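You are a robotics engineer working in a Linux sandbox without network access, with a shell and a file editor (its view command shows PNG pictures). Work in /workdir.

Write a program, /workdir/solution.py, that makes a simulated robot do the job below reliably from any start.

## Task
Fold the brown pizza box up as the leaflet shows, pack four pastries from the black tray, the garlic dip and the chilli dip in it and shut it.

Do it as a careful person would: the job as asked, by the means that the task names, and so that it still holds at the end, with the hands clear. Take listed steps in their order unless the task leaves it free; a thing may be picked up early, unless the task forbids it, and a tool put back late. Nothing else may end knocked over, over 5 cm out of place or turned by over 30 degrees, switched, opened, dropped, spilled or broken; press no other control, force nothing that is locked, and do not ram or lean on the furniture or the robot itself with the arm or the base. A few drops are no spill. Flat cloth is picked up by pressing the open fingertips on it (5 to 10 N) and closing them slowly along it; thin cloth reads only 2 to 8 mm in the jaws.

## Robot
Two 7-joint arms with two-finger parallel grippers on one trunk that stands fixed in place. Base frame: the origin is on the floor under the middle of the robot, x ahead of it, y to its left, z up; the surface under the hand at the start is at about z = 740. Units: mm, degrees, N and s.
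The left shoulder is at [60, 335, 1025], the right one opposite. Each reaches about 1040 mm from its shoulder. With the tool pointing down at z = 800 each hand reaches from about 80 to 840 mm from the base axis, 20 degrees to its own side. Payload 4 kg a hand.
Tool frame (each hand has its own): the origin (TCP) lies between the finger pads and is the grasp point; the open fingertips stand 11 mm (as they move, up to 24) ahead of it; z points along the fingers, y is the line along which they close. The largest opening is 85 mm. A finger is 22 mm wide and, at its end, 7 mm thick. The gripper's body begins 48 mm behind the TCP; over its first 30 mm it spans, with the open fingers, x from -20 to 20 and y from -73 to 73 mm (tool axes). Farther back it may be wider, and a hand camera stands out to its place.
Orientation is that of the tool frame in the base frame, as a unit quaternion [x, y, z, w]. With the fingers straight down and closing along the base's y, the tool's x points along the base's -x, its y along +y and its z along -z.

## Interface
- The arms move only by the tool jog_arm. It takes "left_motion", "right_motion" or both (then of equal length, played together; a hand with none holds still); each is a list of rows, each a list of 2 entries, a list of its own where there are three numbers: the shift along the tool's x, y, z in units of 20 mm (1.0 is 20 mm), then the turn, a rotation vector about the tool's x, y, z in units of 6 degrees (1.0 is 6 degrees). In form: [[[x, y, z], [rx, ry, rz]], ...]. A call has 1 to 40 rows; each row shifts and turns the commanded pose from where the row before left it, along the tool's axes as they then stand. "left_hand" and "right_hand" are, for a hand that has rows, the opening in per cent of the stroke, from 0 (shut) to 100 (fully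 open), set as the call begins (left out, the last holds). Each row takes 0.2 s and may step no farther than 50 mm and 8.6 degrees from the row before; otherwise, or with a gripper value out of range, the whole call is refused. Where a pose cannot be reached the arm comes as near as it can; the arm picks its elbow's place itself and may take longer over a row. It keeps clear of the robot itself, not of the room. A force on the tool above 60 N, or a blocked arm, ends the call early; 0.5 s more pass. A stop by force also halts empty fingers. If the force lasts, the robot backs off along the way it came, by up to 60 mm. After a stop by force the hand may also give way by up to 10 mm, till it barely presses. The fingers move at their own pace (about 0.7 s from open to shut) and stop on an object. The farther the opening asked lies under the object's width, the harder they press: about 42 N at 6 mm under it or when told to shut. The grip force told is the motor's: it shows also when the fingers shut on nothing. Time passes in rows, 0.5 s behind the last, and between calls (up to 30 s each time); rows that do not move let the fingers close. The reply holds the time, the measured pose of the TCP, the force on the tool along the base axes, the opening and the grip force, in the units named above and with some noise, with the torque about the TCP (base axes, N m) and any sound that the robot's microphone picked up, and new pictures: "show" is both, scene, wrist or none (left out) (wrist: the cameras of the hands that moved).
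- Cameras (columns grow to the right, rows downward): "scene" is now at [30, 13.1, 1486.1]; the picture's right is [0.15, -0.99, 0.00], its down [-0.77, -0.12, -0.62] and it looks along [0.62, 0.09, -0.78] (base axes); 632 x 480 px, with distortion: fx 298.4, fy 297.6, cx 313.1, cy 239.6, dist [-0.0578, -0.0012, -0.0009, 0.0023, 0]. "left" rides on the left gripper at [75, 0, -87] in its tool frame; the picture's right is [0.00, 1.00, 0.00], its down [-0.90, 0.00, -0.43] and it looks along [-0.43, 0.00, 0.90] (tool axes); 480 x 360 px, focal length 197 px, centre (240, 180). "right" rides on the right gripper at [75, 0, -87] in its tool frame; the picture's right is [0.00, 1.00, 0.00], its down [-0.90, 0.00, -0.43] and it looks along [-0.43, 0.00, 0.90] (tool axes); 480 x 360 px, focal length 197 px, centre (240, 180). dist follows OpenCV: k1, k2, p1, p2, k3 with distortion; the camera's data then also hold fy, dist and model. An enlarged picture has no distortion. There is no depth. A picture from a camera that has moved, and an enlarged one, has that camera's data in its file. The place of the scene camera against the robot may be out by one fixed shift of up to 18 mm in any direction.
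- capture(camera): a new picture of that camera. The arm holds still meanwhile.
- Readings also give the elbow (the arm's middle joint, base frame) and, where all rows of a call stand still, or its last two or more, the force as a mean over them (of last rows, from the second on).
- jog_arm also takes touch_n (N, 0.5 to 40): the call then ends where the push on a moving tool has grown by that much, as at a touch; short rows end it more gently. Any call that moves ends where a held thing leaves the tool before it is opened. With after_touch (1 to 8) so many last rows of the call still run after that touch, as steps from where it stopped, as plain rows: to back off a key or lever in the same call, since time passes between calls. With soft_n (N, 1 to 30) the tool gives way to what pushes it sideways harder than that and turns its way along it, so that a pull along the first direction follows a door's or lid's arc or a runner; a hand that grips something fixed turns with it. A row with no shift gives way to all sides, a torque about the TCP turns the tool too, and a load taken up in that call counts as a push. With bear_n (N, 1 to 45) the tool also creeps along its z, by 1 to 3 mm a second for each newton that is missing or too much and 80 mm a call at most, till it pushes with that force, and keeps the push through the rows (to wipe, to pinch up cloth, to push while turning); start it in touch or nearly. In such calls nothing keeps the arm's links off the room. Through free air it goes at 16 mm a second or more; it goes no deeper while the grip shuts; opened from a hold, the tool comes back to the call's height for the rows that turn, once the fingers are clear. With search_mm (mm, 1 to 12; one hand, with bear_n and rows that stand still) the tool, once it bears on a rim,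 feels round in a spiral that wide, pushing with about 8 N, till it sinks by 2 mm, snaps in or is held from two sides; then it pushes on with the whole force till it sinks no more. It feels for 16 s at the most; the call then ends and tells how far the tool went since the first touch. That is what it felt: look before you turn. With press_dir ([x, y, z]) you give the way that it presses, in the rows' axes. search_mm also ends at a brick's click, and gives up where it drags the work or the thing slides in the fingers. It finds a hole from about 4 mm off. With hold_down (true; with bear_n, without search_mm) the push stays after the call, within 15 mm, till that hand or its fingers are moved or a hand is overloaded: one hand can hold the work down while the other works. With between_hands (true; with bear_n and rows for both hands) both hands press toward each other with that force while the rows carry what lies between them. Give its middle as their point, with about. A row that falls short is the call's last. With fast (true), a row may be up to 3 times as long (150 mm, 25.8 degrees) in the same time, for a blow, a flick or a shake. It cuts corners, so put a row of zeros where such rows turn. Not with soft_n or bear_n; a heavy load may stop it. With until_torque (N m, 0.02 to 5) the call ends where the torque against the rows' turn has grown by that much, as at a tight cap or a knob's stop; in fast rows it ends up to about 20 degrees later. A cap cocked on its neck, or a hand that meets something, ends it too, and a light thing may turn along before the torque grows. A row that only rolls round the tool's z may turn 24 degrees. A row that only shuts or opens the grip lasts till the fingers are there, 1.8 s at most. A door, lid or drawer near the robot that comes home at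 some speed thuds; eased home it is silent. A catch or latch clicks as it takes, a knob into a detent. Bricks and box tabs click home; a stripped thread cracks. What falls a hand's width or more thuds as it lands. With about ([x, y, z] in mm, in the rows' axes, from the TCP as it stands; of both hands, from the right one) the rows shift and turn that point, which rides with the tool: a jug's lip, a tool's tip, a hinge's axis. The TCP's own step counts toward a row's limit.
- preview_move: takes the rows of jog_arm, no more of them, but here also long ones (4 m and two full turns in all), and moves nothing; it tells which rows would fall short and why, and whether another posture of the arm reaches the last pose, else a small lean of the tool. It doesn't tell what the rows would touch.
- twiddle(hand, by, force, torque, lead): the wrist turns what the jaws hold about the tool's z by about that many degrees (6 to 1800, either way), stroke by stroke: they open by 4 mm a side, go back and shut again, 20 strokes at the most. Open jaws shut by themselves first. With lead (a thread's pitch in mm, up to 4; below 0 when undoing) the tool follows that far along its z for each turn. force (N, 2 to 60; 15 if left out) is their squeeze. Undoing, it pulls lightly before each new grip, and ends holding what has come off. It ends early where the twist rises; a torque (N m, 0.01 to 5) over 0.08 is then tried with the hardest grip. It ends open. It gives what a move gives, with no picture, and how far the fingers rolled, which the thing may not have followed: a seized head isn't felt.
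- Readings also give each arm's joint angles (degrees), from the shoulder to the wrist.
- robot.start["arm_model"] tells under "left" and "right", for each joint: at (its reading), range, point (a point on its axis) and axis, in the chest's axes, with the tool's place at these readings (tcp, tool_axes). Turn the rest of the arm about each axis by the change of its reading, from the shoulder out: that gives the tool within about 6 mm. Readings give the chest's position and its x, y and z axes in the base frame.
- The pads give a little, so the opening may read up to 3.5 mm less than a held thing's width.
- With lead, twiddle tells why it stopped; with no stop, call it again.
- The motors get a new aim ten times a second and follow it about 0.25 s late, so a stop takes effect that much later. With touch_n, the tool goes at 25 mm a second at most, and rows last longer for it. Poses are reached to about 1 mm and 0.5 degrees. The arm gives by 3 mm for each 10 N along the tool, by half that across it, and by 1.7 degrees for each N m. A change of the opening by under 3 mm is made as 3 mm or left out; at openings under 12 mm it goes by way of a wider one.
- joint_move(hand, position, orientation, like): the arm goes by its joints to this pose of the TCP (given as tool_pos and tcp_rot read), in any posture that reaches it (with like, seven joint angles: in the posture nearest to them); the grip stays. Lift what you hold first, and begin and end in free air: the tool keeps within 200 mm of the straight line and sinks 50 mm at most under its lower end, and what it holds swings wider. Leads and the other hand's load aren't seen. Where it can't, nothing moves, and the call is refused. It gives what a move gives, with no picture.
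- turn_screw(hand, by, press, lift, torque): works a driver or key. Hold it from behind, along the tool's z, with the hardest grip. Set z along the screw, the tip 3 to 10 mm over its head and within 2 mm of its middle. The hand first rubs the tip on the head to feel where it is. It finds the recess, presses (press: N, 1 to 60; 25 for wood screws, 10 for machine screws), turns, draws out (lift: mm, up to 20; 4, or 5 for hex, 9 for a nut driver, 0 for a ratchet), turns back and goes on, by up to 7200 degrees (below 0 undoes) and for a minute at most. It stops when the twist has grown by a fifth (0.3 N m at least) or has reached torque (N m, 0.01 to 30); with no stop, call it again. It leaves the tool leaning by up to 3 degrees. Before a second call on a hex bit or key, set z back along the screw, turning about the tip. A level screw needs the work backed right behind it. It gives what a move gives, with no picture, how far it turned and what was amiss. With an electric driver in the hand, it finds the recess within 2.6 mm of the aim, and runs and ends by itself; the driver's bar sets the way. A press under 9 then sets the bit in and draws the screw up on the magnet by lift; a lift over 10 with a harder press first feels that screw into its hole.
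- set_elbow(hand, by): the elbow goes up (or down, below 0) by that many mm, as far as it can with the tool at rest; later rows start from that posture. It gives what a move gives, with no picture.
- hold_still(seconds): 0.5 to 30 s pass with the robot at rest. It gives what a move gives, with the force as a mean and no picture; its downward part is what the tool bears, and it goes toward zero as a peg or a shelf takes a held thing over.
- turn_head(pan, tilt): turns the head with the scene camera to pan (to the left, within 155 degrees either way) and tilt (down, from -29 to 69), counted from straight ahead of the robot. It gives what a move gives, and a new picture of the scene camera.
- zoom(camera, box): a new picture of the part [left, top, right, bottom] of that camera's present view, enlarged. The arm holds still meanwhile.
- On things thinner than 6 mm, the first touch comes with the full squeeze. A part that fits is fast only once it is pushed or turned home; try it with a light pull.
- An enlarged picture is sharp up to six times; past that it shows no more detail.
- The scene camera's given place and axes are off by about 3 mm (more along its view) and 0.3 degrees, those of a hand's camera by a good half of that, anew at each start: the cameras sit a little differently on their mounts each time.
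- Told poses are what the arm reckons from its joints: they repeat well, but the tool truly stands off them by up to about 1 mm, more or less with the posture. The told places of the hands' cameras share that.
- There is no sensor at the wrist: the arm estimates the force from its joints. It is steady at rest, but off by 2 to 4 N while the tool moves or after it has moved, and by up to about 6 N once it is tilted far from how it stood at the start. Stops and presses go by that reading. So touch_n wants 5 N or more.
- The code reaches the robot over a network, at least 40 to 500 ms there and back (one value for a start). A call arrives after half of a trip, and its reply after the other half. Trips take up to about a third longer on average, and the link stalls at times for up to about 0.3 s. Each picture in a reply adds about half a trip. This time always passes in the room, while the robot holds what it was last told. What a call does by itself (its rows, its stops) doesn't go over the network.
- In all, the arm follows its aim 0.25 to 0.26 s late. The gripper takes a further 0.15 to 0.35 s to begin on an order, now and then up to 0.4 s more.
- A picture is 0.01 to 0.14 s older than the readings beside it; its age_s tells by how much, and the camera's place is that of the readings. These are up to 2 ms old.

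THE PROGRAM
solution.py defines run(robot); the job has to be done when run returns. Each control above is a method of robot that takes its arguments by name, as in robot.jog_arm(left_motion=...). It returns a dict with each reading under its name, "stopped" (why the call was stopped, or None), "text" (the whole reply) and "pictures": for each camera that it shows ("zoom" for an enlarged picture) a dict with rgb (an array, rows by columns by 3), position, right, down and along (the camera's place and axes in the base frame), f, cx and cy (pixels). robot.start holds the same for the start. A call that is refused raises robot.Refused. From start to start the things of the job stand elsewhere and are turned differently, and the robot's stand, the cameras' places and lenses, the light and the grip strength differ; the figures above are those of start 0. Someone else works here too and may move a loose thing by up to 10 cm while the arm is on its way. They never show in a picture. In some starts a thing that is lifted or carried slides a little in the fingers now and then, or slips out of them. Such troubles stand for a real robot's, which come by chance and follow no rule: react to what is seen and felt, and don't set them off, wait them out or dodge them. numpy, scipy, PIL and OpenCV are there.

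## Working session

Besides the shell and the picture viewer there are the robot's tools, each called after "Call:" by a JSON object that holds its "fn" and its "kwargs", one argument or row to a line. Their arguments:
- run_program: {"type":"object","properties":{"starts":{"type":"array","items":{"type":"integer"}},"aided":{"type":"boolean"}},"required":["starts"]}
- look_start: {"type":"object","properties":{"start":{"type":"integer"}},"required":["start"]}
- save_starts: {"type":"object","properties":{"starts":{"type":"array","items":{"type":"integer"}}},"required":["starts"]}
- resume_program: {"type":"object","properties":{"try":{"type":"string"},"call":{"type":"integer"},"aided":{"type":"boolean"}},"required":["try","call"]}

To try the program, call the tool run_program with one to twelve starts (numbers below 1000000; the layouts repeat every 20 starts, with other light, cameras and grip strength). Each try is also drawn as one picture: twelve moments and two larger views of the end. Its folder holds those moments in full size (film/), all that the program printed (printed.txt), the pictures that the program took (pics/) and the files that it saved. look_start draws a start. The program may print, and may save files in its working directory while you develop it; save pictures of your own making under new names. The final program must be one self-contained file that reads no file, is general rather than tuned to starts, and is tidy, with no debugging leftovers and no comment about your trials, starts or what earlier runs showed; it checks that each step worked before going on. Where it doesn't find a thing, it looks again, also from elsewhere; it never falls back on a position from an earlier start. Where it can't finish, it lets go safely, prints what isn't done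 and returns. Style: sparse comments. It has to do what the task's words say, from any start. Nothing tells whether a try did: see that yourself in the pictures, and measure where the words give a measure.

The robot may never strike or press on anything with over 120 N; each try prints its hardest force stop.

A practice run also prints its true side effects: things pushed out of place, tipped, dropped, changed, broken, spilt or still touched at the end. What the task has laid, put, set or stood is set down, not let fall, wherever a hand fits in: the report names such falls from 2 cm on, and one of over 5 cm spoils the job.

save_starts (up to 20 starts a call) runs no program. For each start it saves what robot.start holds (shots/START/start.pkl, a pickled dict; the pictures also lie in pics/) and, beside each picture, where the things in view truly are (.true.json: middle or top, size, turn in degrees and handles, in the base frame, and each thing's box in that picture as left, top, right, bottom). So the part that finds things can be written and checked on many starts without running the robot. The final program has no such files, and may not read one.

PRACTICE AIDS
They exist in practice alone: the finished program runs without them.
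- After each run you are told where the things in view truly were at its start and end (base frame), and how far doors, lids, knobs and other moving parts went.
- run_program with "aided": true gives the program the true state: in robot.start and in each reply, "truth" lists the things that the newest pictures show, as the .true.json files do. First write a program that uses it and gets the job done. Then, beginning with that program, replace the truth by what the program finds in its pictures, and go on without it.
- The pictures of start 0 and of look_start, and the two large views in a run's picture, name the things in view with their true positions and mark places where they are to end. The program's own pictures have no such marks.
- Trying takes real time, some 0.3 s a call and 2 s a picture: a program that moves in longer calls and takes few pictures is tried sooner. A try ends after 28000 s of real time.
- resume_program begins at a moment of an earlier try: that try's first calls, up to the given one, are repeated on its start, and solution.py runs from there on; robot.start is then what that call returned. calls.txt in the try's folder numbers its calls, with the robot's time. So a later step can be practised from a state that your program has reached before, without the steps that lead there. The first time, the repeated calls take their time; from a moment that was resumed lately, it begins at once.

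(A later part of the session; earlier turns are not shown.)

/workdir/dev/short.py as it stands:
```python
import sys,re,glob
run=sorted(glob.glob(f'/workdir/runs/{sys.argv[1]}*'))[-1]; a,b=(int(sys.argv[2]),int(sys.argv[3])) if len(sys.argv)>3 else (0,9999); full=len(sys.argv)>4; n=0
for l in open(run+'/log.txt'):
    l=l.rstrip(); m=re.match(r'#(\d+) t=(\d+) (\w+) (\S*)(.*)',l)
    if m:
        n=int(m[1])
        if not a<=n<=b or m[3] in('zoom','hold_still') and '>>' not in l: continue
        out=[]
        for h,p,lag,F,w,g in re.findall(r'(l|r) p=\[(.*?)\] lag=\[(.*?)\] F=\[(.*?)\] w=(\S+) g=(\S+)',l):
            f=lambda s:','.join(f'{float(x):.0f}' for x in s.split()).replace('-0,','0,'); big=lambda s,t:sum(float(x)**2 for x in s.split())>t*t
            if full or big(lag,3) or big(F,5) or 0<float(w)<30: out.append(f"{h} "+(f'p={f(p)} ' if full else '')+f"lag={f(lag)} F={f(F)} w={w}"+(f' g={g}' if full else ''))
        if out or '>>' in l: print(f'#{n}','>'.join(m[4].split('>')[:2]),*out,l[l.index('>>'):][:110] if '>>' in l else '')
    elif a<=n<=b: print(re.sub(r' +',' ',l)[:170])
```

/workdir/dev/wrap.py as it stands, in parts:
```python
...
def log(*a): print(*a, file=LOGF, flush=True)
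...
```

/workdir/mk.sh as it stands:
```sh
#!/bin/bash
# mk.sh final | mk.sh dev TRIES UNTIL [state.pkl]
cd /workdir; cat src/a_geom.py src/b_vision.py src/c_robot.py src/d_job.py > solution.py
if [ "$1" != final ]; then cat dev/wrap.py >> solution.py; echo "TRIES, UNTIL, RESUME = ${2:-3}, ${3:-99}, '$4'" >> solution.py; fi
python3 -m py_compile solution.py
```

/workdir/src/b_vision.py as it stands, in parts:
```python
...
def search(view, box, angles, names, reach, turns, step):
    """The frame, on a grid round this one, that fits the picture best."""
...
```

Call:
{"fn": "resume_program", "kwargs": {
  "try": "071_start220",
  "call": 134,
  "aided": true
}}

```text
start 220: the program ran to its end; ended at 418 s after 33 calls; force stops 0; side effects: none; picture: runs/073_start220/film.png
truly, at the start (base frame, mm): brown pizza box middle [574.0, 121.0, 741.0], turned 174.0 degrees; pastry middle [722.0, 479.0, 755.0], turned 80.0 degrees; brown pizza box inside top [573.0, 120.0, 743.0], turned 174.0 degrees; pastry middle [587.0, 491.0, 755.0], turned 86.0 degrees; pastry middle [655.0, 485.0, 755.0], turned 83.0 degrees; pastry middle [519.0, 498.0, 755.0], turned 89.0 degrees; garlic dip middle [555.0, -332.0, 756.0], turned 104.0 degrees; chilli dip middle [643.0, -310.0, 756.0], turned 104.0 degrees; brown pizza box right lid wing middle [436.0, -79.0, 741.0], turned to 0.0 degrees (shut 90.0, open 0.0); brown pizza box right back ear middle [437.0, 28.0, 741.0], turned to 0.0 degrees (shut 90.0, open 0.0); brown pizza box lid middle [553.0, -87.0, 741.0], turned to 0.0 degrees (shut 90.0, open 0.0); brown pizza box back wall middle [563.0, 14.0, 741.0], turned to -0.0 degrees (shut 90.0, open 0.0); black tray middle [621.0, 488.0,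 745.0], turned 85.0 degrees; brown pizza box right side middle [447.0, 134.0, 741.0], turned to 0.0 degrees (shut 90.0, open 0.0); brown pizza box lid flap middle [543.0, -184.0, 741.0], turned to 0.0 degrees (shut 90.0, open 0.0); brown pizza box left lid wing middle [669.0, -102.0, 741.0], turned to 0.0 degrees (shut 90.0, open 0.0)
truly, at the end (base frame, mm): brown pizza box middle [503.0, 110.0, 741.0], turned -179.0 degrees; pastry middle [722.0, 479.0, 755.0], turned 80.0 degrees; brown pizza box inside top [503.0, 108.0, 743.0], turned -179.0 degrees; pastry middle [587.0, 491.0, 755.0], turned 86.0 degrees; pastry middle [655.0, 485.0, 755.0], turned 83.0 degrees; pastry middle [519.0, 498.0, 755.0], turned 89.0 degrees; garlic dip middle [555.0, -332.0, 756.0], turned 104.0 degrees; chilli dip middle [643.0, -310.0, 756.0], turned 104.0 degrees; brown pizza box wall top middle [501.0, 188.0, 793.0], turned to 87.9 degrees (shut 90.0, open 0.0); brown pizza box inner wall middle [501.0, 184.0, 768.0], turned to 91.3 degrees (shut 90.0, open 0.0); brown pizza box front wall middle [501.0, 192.0, 767.0], turned to 89.4 degrees (shut 90.0, open 0.0); brown pizza box left side middle [604.0, 112.0, 767.0], turned to 90.2 degrees (shut 90.0, open 0.0); brown pizza box right front ear middle [429.0, 186.0, 767.0], turned to 89.6 degrees (shut 90.0, open 0.0); brown pizza box lid flap middle [511.0, -197.0, 742.0], turned to 0.3 degrees (shut 90.0, open 0.0); white tray middle [599.0, -321.0, 745.0], turned 104.0 degrees; brown pizza box left back ear middle [578.0, 30.0, 767.0], turned to 83.5 degrees (shut 90.0, open 0.0)
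truly, parts that move: brown pizza box right lid wing turns from 90 (shut) to 0 (open) degrees: 0 at the start, 0 to 0 on the way, 0 at the end; brown pizza box right back ear turns from 90 (shut) to 0 (open) degrees: 0 at the start, 0 to 84 on the way, 84 at the end; brown pizza box lid turns from 90 (shut) to 0 (open) degrees: 0 at the start, 0 to 0 on the way, 0 at the end; brown pizza box back wall turns from 90 (shut) to 0 (open) degrees: -0 at the start, -0 to 1.4 on the way, 1.4 at the end; brown pizza box right side turns from 90 (shut) to 0 (open) degrees: 0 at the start, 0 to 90 on the way, 90 at the end; brown pizza box lid flap turns from 90 (shut) to 0 (open) degrees: 0 at the start, 0 to 0.3 on the way, 0.3 at the end; brown pizza box left lid wing turns from 90 (shut) to 0 (open) degrees: 0 at the start, 0 to 0 on the way, 0 at the end; brown pizza box wall top turns from 90 (shut) to 0 (open) degrees: 69.6 at the start, 69.6 to 87.9 on the way, 87.9 at the end
```

```bash
cd /workdir; python3 dev/tr.py 073 134 175 | sed 's/Rbe=.. //; s/Lbe=.. //; s/err=\[.*\],\S*//' | cut -c1-150; grep heard runs/073*/log.txt | sed 's/ [lr] p=.*>>//'
```

```text
#140 1209 l 501,187,786,1,0,0 lag=0,1,0 F=1,-2,1 w=40.0 |  Rs=90 Ls=90 Rfe=90 fw=90 wt=70 iw=109
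#143 1211 l 496,188,772,1,0,0 lag=4,0,15 F=1,-1,29 w=9.2 |  Rs=90 Ls=90 Rfe=90 fw=90 wt=71 iw=110
#145 1211 l 501,187,786,1,0,0 lag=0,1,1 F=0,-3,2 w=9.2 |  Rs=90 Ls=90 Rfe=90 fw=90 wt=71 iw=109
#148 1213 l 501,187,846,1,0,0 lag=0,1,1 F=0,-2,-1 w=40.0 |  Rs=90 Ls=90 Rfe=90 fw=90 wt=71 iw=108
#150 1216 l 451,185,847,1,0,0 lag=-1,1,0 F=2,-2,-0 w=0.0 |  Rs=90 Rfe=90 fw=90 wt=71 iw=108
#152 1217 l 451,185,822,1,0,0 lag=-1,1,-1 F=1,-2,-1 w=0.0 |  Rs=90 Rfe=90 fw=90 wt=71 iw=108
#154 1218 l 447,187,804,1,0,0 lag=3,-1,13 F=-2,-1,27 w=0.0 |  Rs=90 Rfe=90 fw=90 wt=86 iw=93
#156 1219 l 451,185,847,1,0,0 lag=0,1,0 F=0,-2,-1 w=0.0 |  Rs=90 Rfe=90 fw=89 wt=86 iw=93
#158 1216 l 551,188,847,1,0,0 lag=0,0,-0 F=0,-2,-0 w=0.0 |  Ls=90 Rfe=90 fw=89 wt=86 iw=93
#160 1217 l 551,188,822,1,0,0 lag=0,1,0 F=0,-1,1 w=0.0 |  Ls=90 Rfe=90 fw=89 wt=86 iw=93
#162 1218 l 546,189,802,1,0,0 lag=4,-1,16 F=-3,-2,28 w=0.0 |  Rs=90 Ls=90 Rfe=90 fw=90 wt=88 iw=91
#164 1219 l 551,188,847,1,0,0 lag=0,0,0 F=0,-1,-1 w=0.0 |  Ls=90 Rfe=90 fw=89 wt=88 iw=91
#166 1220 l 551,188,872,1,0,0 lag=0,1,0 F=0,-2,-0 w=0.0 |  Ls=90 Rfe=90 fw=89 wt=88 iw=91
#154 t=403 jog_arm lock_front:1218 heard: click, click
```

```bash
cd /workdir; ./mk.sh dev 4 6 /workdir/runs/071_start227/state5.pkl; grep "=== 5" runs/071_start227/log.txt
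```

```text
=== 5 lock the tabs from call 134
```

Call:
{"fn": "resume_program", "kwargs": {
  "try": "071_start227",
  "call": 134,
  "aided": true
}}

```text
start 227: the program ran to its end; ended at 451 s after 78 calls; force stops 0; side effects: none; picture: runs/074_start227/film.png
truly, at the start (base frame, mm): brown pizza box middle [550.0, 150.0, 741.0], turned -171.0 degrees; pastry middle [637.0, 494.0, 755.0], turned -68.0 degrees; brown pizza box inside top [550.0, 148.0, 743.0], turned -171.0 degrees; pastry middle [507.0, 453.0, 755.0], turned -74.0 degrees; pastry middle [443.0, 433.0, 755.0], turned -77.0 degrees; pastry middle [572.0, 473.0, 755.0], turned -71.0 degrees; garlic dip middle [603.0, -270.0, 756.0], turned 2.0 degrees; chilli dip middle [607.0, -360.0, 756.0], turned 2.0 degrees; brown pizza box right back ear middle [441.0, 25.0, 741.0], turned to 0.0 degrees (shut 90.0, open 0.0); brown pizza box right lid wing middle [467.0, -78.0, 741.0], turned to 0.0 degrees (shut 90.0, open 0.0); brown pizza box right side middle [424.0, 131.0, 741.0], turned to 0.0 degrees (shut 90.0, open 0.0); brown pizza box back wall middle [567.0, 44.0, 741.0], turned to -0.0 degrees (shut 90.0, open 0.0); brown pizza box lid middle [582.0, -57.0, 741.0], turned to 0.0 degrees (shut 90.0, open 0.0); brown pizza box right front ear middle [408.0, 237.0, 741.0], turned to -0.0 degrees (shut 90.0, open 0.0); black tray middle [540.0, 463.0, 745.0], turned -72.0 degrees; brown pizza box inner wall middle [525.0, 313.0, 741.0], turned to -0.0 degrees (shut 90.0, open 0.0)
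truly, at the end (base frame, mm): brown pizza box middle [506.0, 130.0, 741.0], turned -177.0 degrees; pastry middle [637.0, 494.0, 755.0], turned -68.0 degrees; brown pizza box inside top [506.0, 129.0, 743.0], turned -177.0 degrees; pastry middle [507.0, 453.0, 755.0], turned -74.0 degrees; pastry middle [443.0, 433.0, 755.0], turned -77.0 degrees; pastry middle [572.0, 473.0, 755.0], turned -71.0 degrees; garlic dip middle [603.0, -270.0, 756.0], turned 2.0 degrees; chilli dip middle [607.0, -360.0, 756.0], turned 2.0 degrees; brown pizza box wall top middle [502.0, 209.0, 794.0], turned to 69.8 degrees (shut 90.0, open 0.0); brown pizza box left front ear middle [574.0, 212.0, 767.0], turned to 89.6 degrees (shut 90.0, open 0.0); brown pizza box inner wall middle [502.0, 205.0, 770.0], turned to 108.5 degrees (shut 90.0, open 0.0); brown pizza box front wall middle [501.0, 212.0, 767.0], turned to 89.8 degrees (shut 90.0, open 0.0); brown pizza box left side middle [607.0, 136.0, 767.0], turned to 89.9 degrees (shut 90.0, open 0.0); white tray middle [605.0, -315.0, 745.0], turned 2.0 degrees; brown pizza box lid flap middle [521.0, -176.0, 742.0], turned to 0.2 degrees (shut 90.0, open 0.0); brown pizza box right front ear middle [429.0, 205.0, 767.0], turned to 89.6 degrees (shut 90.0, open 0.0)
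truly, parts that move: brown pizza box right back ear turns from 90 (shut) to 0 (open) degrees: 0 at the start, -63 to 149.3 on the way, 85 at the end; brown pizza box right lid wing turns from 90 (shut) to 0 (open) degrees: 0 at the start, 0 to 1.4 on the way, 1.4 at the end; brown pizza box right side turns from 90 (shut) to 0 (open) degrees: 0 at the start, 0 to 156.6 on the way, 89.9 at the end; brown pizza box back wall turns from 90 (shut) to 0 (open) degrees: -0 at the start, -0 to 15.5 on the way, 1.6 at the end; brown pizza box lid turns from 90 (shut) to 0 (open) degrees: 0 at the start, -0.7 to 0 on the way, -0.7 at the end; brown pizza box right front ear turns from 90 (shut) to 0 (open) degrees: -0 at the start, -64.8 to 126.9 on the way, 89.6 at the end; brown pizza box inner wall turns from 90 (shut) to 0 (open) degrees: -0 at the start, -0 to 110 on the way, 108.5 at the end; brown pizza box lid flap turns from 90 (shut) to 0 (open) degrees: 0 at the start, 0 to 0.2 on the way, 0.2 at the end
TROUBLE #153 the tabs have not clicked ['lock_front:1222']
TROUBLE #172 the tabs have not clicked ['lock_front:1222']
TROUBLE #191 the tabs have not clicked ['lock_front:1222']
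TROUBLE #210 the tabs have not clicked ['lock_front:1222']
FAILED lock the tabs the tabs have not clicked
```

```bash
cd /workdir; python3 dev/short.py 074 134 220 | grep "LOC\|heard\|TROUBLE" | cut -c1-150; python3 dev/short.py 071_start221 268 305 full | cut -c1-140 | grep -v "travel\|EST"
```

```text
 LOC [504. 132.],1.4 moved=9 score=0.83 err=[ 0. -1.],0.4 tilt=0 Rs=90 Ls=90 Rfe=90 Lfe=90 fw=90 wt=70 iw=109
 LOC [504. 132.],1.5 moved=0 score=0.82 err=[ 0. -1.],0.5 tilt=0 Rs=90 Ls=90 Rfe=90 Lfe=90 fw=90 wt=70 iw=109
TROUBLE the tabs have not clicked ['lock_front:1222']
 LOC [504. 132.3],2.1 moved=1 score=0.83 err=[-1. -0.7],0.1 tilt=0 Rs=90 Ls=90 Rfe=90 Lfe=90 fw=90 wt=70 iw=108
TROUBLE the tabs have not clicked ['lock_front:1222']
 LOC [503.8 131. ],2.4 moved=2 score=0.81 err=[-1.2 -1. ],0.4 tilt=0 Rs=90 Ls=90 Rfe=90 Lfe=90 fw=90 wt=70 iw=108
TROUBLE the tabs have not clicked ['lock_front:1222']
 LOC [504. 130.3],3.0 moved=2 score=0.81 err=[-1. -0.7],0.0 tilt=0 Rs=90 Ls=90 Rfe=90 Lfe=90 fw=90 wt=70 iw=108
TROUBLE the tabs have not clicked ['lock_front:1222']
#268 pack:1578>set_down:1444 l p=394,-12,778,90,0,0 lag=-1,0,-0 F=-1,0,2 w=31.7 g=3.1 
#269 pack:1578>set_down:1446 l p=394,-12,770,90,0,0 lag=-1,1,-1 F=1,-1,1 w=31.7 g=3.4 
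#270 pack:1578>set_down:1447 l p=394,-12,770,90,0,0 lag=-1,0,-0 F=1,-1,1 w=43.2 g=0.1 
#271 pack:1578>set_down:1448 l p=394,-12,795,90,0,0 lag=-1,0,0 F=0,1,-1 w=43.2 g=0.0 
#272 pack:1579>filled:1552 l p=394,-12,840,90,0,0 lag=-1,0,0 F=0,1,0 w=43.2 g=0.1 
=== 14 pack a pastry from call 272
#274 pack:1568>take:1506 l p=428,332,826,70,0,0 lag=0,1,-0 F=-1,0,1 w=54.1 g=0.2 
#275 pack:1568>take:1518 l p=434,349,821,70,0,0 lag=1,0,0 F=-1,1,2 w=54.1 g=0.0 
#276 pack:1568>take:1518 l p=434,349,776,70,0,0 lag=0,0,-0 F=0,0,0 w=54.1 g=0.0 
#277 pack:1568>take:1518 l p=434,349,776,70,0,0 lag=0,0,-0 F=0,1,2 w=31.4 g=0.0 >> stopped in row 3 (left hand): the held thing left the too
#278 pack:1568>take:1518 l p=434,349,776,70,0,0 lag=0,0,-0 F=0,1,2 w=31.4 g=0.0 
TROUBLE nothing is between the fingers ['pack:1568', 'take:1518', 'grip_lightly:1441']
#279 t=622 hold_still
#280  l p=434,349,776,70,0,0 lag=0,0,-0 F=0,1,2 w=39.9 g=0.0 
#281  l p=434,349,821,70,0,0 lag=0,0,0 F=0,0,-1 w=39.9 g=0.1 
#282  l p=434,349,900,70,0,0 lag=0,0,0 F=0,0,-0 w=39.9 g=0.1 
#283 pack:1561>aside:808 l p=443,170,957,70,0,10 lag=1,0,-0 F=0,0,0 w=39.9 g=0.0 r p=447,-440,957,90,0,-10 lag=0,0,0 F=-1,1,0 w=0.0 g=34.9 
 LOC [444.2 -39.9],0.4 moved=1 score=0.92 err=[-0.8 1.1],0.4 tilt=0 Rfe=90 Lfe=90 fw=90 wt=86 iw=94 flap=57
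#285 pack:1563>looks:1382 l p=434,349,890,0,0,0 lag=0,0,0 F=0,1,-1 w=85.1 g=0.0 
#286 pack:1568>take:1506 l p=431,335,826,72,0,0 lag=0,0,0 F=0,1,2 w=54.5 g=0.0 
#287 pack:1568>take:1518 l p=432,350,821,72,0,0 lag=0,0,0 F=0,-1,1 w=54.5 g=0.0 
#288 pack:1568>take:1518 l p=432,350,776,72,0,0 lag=0,0,0 F=0,1,0 w=54.5 g=0.0 
#289 pack:1568>take:1518 l p=432,350,776,72,0,0 lag=0,0,0 F=0,0,0 w=30.4 g=0.2 
TROUBLE nothing is between the fingers ['pack:1568', 'take:1518', 'grip_lightly:1441']
#290 t=646 hold_still
#291  l p=432,350,776,72,0,0 lag=0,0,0 F=0,0,0 w=30.4 g=0.9 
#292  l p=432,350,776,72,0,0 lag=0,0,0 F=0,0,0 w=38.3 g=0.0 
#293  l p=432,350,821,72,0,0 lag=0,0,0 F=2,0,-1 w=38.3 g=0.0 
#294  l p=432,350,900,72,0,0 lag=1,0,1 F=-1,0,-1 w=38.3 g=0.0 
#295 pack:1561>aside:808 l p=443,170,957,72,0,10 lag=-1,1,-1 F=-2,0,1 w=38.3 g=0.1 r p=447,-440,957,90,0,-10 lag=0,0,0 F=-1,2,0 w=0.0 g=34.7
 LOC [444.2 -39.9],0.2 moved=0 score=0.88 err=[-0.8 1.1],0.2 tilt=0 Rfe=90 Lfe=90 fw=90 wt=86 iw=94 flap=57
#297 pack:1563>looks:1382 l p=432,350,890,0,0,0 lag=-1,0,-1 F=0,0,0 w=85.1 g=0.0 
#298 pack:1568>take:1506 l p=429,334,826,73,0,0 lag=0,0,-1 F=1,0,1 w=54.5 g=0.1 
#299 pack:1568>take:1518 l p=430,350,821,74,0,0 lag=0,0,-1 F=0,0,2 w=54.5 g=0.3 
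#300 pack:1568>take:1518 l p=430,350,776,74,0,0 lag=0,0,-1 F=0,0,2 w=54.5 g=0.1 
#301 pack:1568>take:1518 l p=430,350,776,74,0,0 lag=0,-1,-1 F=0,0,2 w=30.7 g=1.1 
#302 pack:1572 l p=430,350,809,74,0,0 lag=0,-1,-0 F=0,0,-2 w=30.7 g=0.7 
#303 pack:1573>carry_to_wall:1546 l p=444,92,809,90,0,0 lag=-1,-1,1 F=-1,2,-1 w=30.7 g=0.2 
 LOC [444. -40.2],0.4 moved=1 score=0.91 err=[-1. 0.8],0.4 tilt=0 Rs=90 Ls=90 Rfe=90 Lfe=90 fw=90 wt=86 iw=94 flap=57
```

```bash
cd /workdir; grep -l "broken" runs/*/printed.txt runs/*/*.txt 2>/dev/null | sort -u | head; cat > /tmp/w.py <<'E'
import glob,re,collections
for d in sorted(glob.glob('/workdir/runs/0[5-7]*')):
    try: L=open(d+'/log.txt').read().split('\n')
    except: continue
    out=[];gmax=0;kind=''
    for i,l in enumerate(L):
        if l.startswith('==='): kind='p' if 'pastry' in l else ''
        for w,g in re.findall(r' w=(\S+) g=(\S+)',l):
            if float(w)==0: gmax=max(gmax,float(g))
        m=re.search(r'grip_lightly:(\d+) .* w=(\S+) g=(\S+)(.*)',l)
        if m and kind and float(m[2])<36:
            w0=re.search(r' w=(\S+)',L[i-1])[1]
            out.append(f"{float(w0):.0f}>{m[2]}/{m[3]}"+('!' if 'left the' in m[4] else ''))
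    if out and d.split('/')[-1][:3] in('052','059','071','056'): print(d[-12:],f'{gmax:.0f}',*out)
E
python3 /tmp/w.py
```

```text
runs/016_start11/printed.txt
runs/020_start11/printed.txt
052_start200 36 54>31.1/4.2 54>31.5/3.0 54>31.5/3.7 54>31.5/2.7
052_start201 20 54>31.9/2.9 54>29.9/6.0 54>31.9/3.5 55>31.9/2.6 54>31.7/3.6
052_start202 21 54>32.5/3.7 54>32.0/4.9 54>32.5/3.1 54>31.5/4.4
052_start203 35 54>31.6/4.1 54>31.6/4.3 54>31.6/4.4 54>31.6/4.5
052_start204 22 54>32.0/3.6 54>32.0/4.2 54>32.5/3.5 54>32.0/4.6
052_start205 26 54>32.0/4.4 55>32.0/3.4 54>32.0/3.2
052_start206 20 54>32.4/3.3 54>32.4/2.5 54>32.0/3.7 54>32.4/2.9
052_start207 30 54>31.9/4.4 54>31.9/4.0 54>31.9/3.5 54>31.9/3.7
052_start208 27 54>32.0/3.8 55>32.4/3.8 54>31.6/4.6 54>31.6/4.7
056_start202 21 54>32.5/3.8 48>32.0/3.1 54>32.5/3.1 54>32.0/3.4 54>32.5/3.2
059_start211 22 54>31.9/3.1 54>32.4/4.9! 32>31.7/1.8 54>31.9/4.2 55>31.9/2.7
059_start212 19 54>32.4/3.0 54>32.0/3.2 54>32.4/3.1 54>34.4/0.0! 34>31.6/2.2
059_start216 29 54>31.6/3.5 54>31.6/3.7 54>31.6/3.3 54>31.6/3.4
059_start217 24 54>31.9/3.5 54>31.9/3.2 54>32.3/3.4 48>32.3/3.0
059_start218 22 54>32.0/3.6 54>32.3/3.2 54>32.0/3.9 55>32.3/3.0
059_start219 29 54>31.6/3.2 54>31.6/4.0 54>30.4/0.0 54>31.6/4.2 54>31.6/3.6
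071_start220 34 54>31.9/3.4! 32>31.9/3.2 55>31.9/2.9 54>31.7/3.7 54>31.7/4.0
071_start221 35 54>30.7/4.5 54>31.7/4.0 54>31.4/0.0! 31>31.4/0.0 54>30.4/0.2 54>30.7/1.1 54>31.7/3.9
071_start222 31 54>31.5/4.3 54>31.5/3.9 54>31.5/3.6 54>31.5/3.4
071_start224 24 54>31.8/3.2 54>31.1/0.8! 31>31.1/0.7 54>30.8/1.3 54>31.1/0.8! 31>31.1/0.7 54>31.1/1.4 54>31.8/1.2! 32>31.5/0.8! 32>31.5/1.8
071_start225 35 54>31.7/4.6 54>31.7/4.5 54>31.7/4.4 54>32.0/4.9
071_start226 24 54>32.0/3.4 54>32.0/2.8 54>32.0/3.6 54>34.0/10.1! 34>31.7/3.5
071_start227 35 54>31.4/4.6 54>32.0/4.1 54>31.7/3.8 54>31.7/3.7
071_start228 27 54>31.6/3.4 54>31.6/3.1 54>31.9/3.3 54>31.9/3.3
```

```bash
cd /workdir && ls && wc -l src/*
```

```text
__pycache__
callat.py
dev
mk.sh
mont.py
pics
runs
shots
show_true.py
solution.py
src
src_v1
src_v2
src_v3
src_v4
start0
  194 src/a_geom.py
  350 src/b_vision.py
  172 src/c_robot.py
  956 src/d_job.py
 1672 total
```

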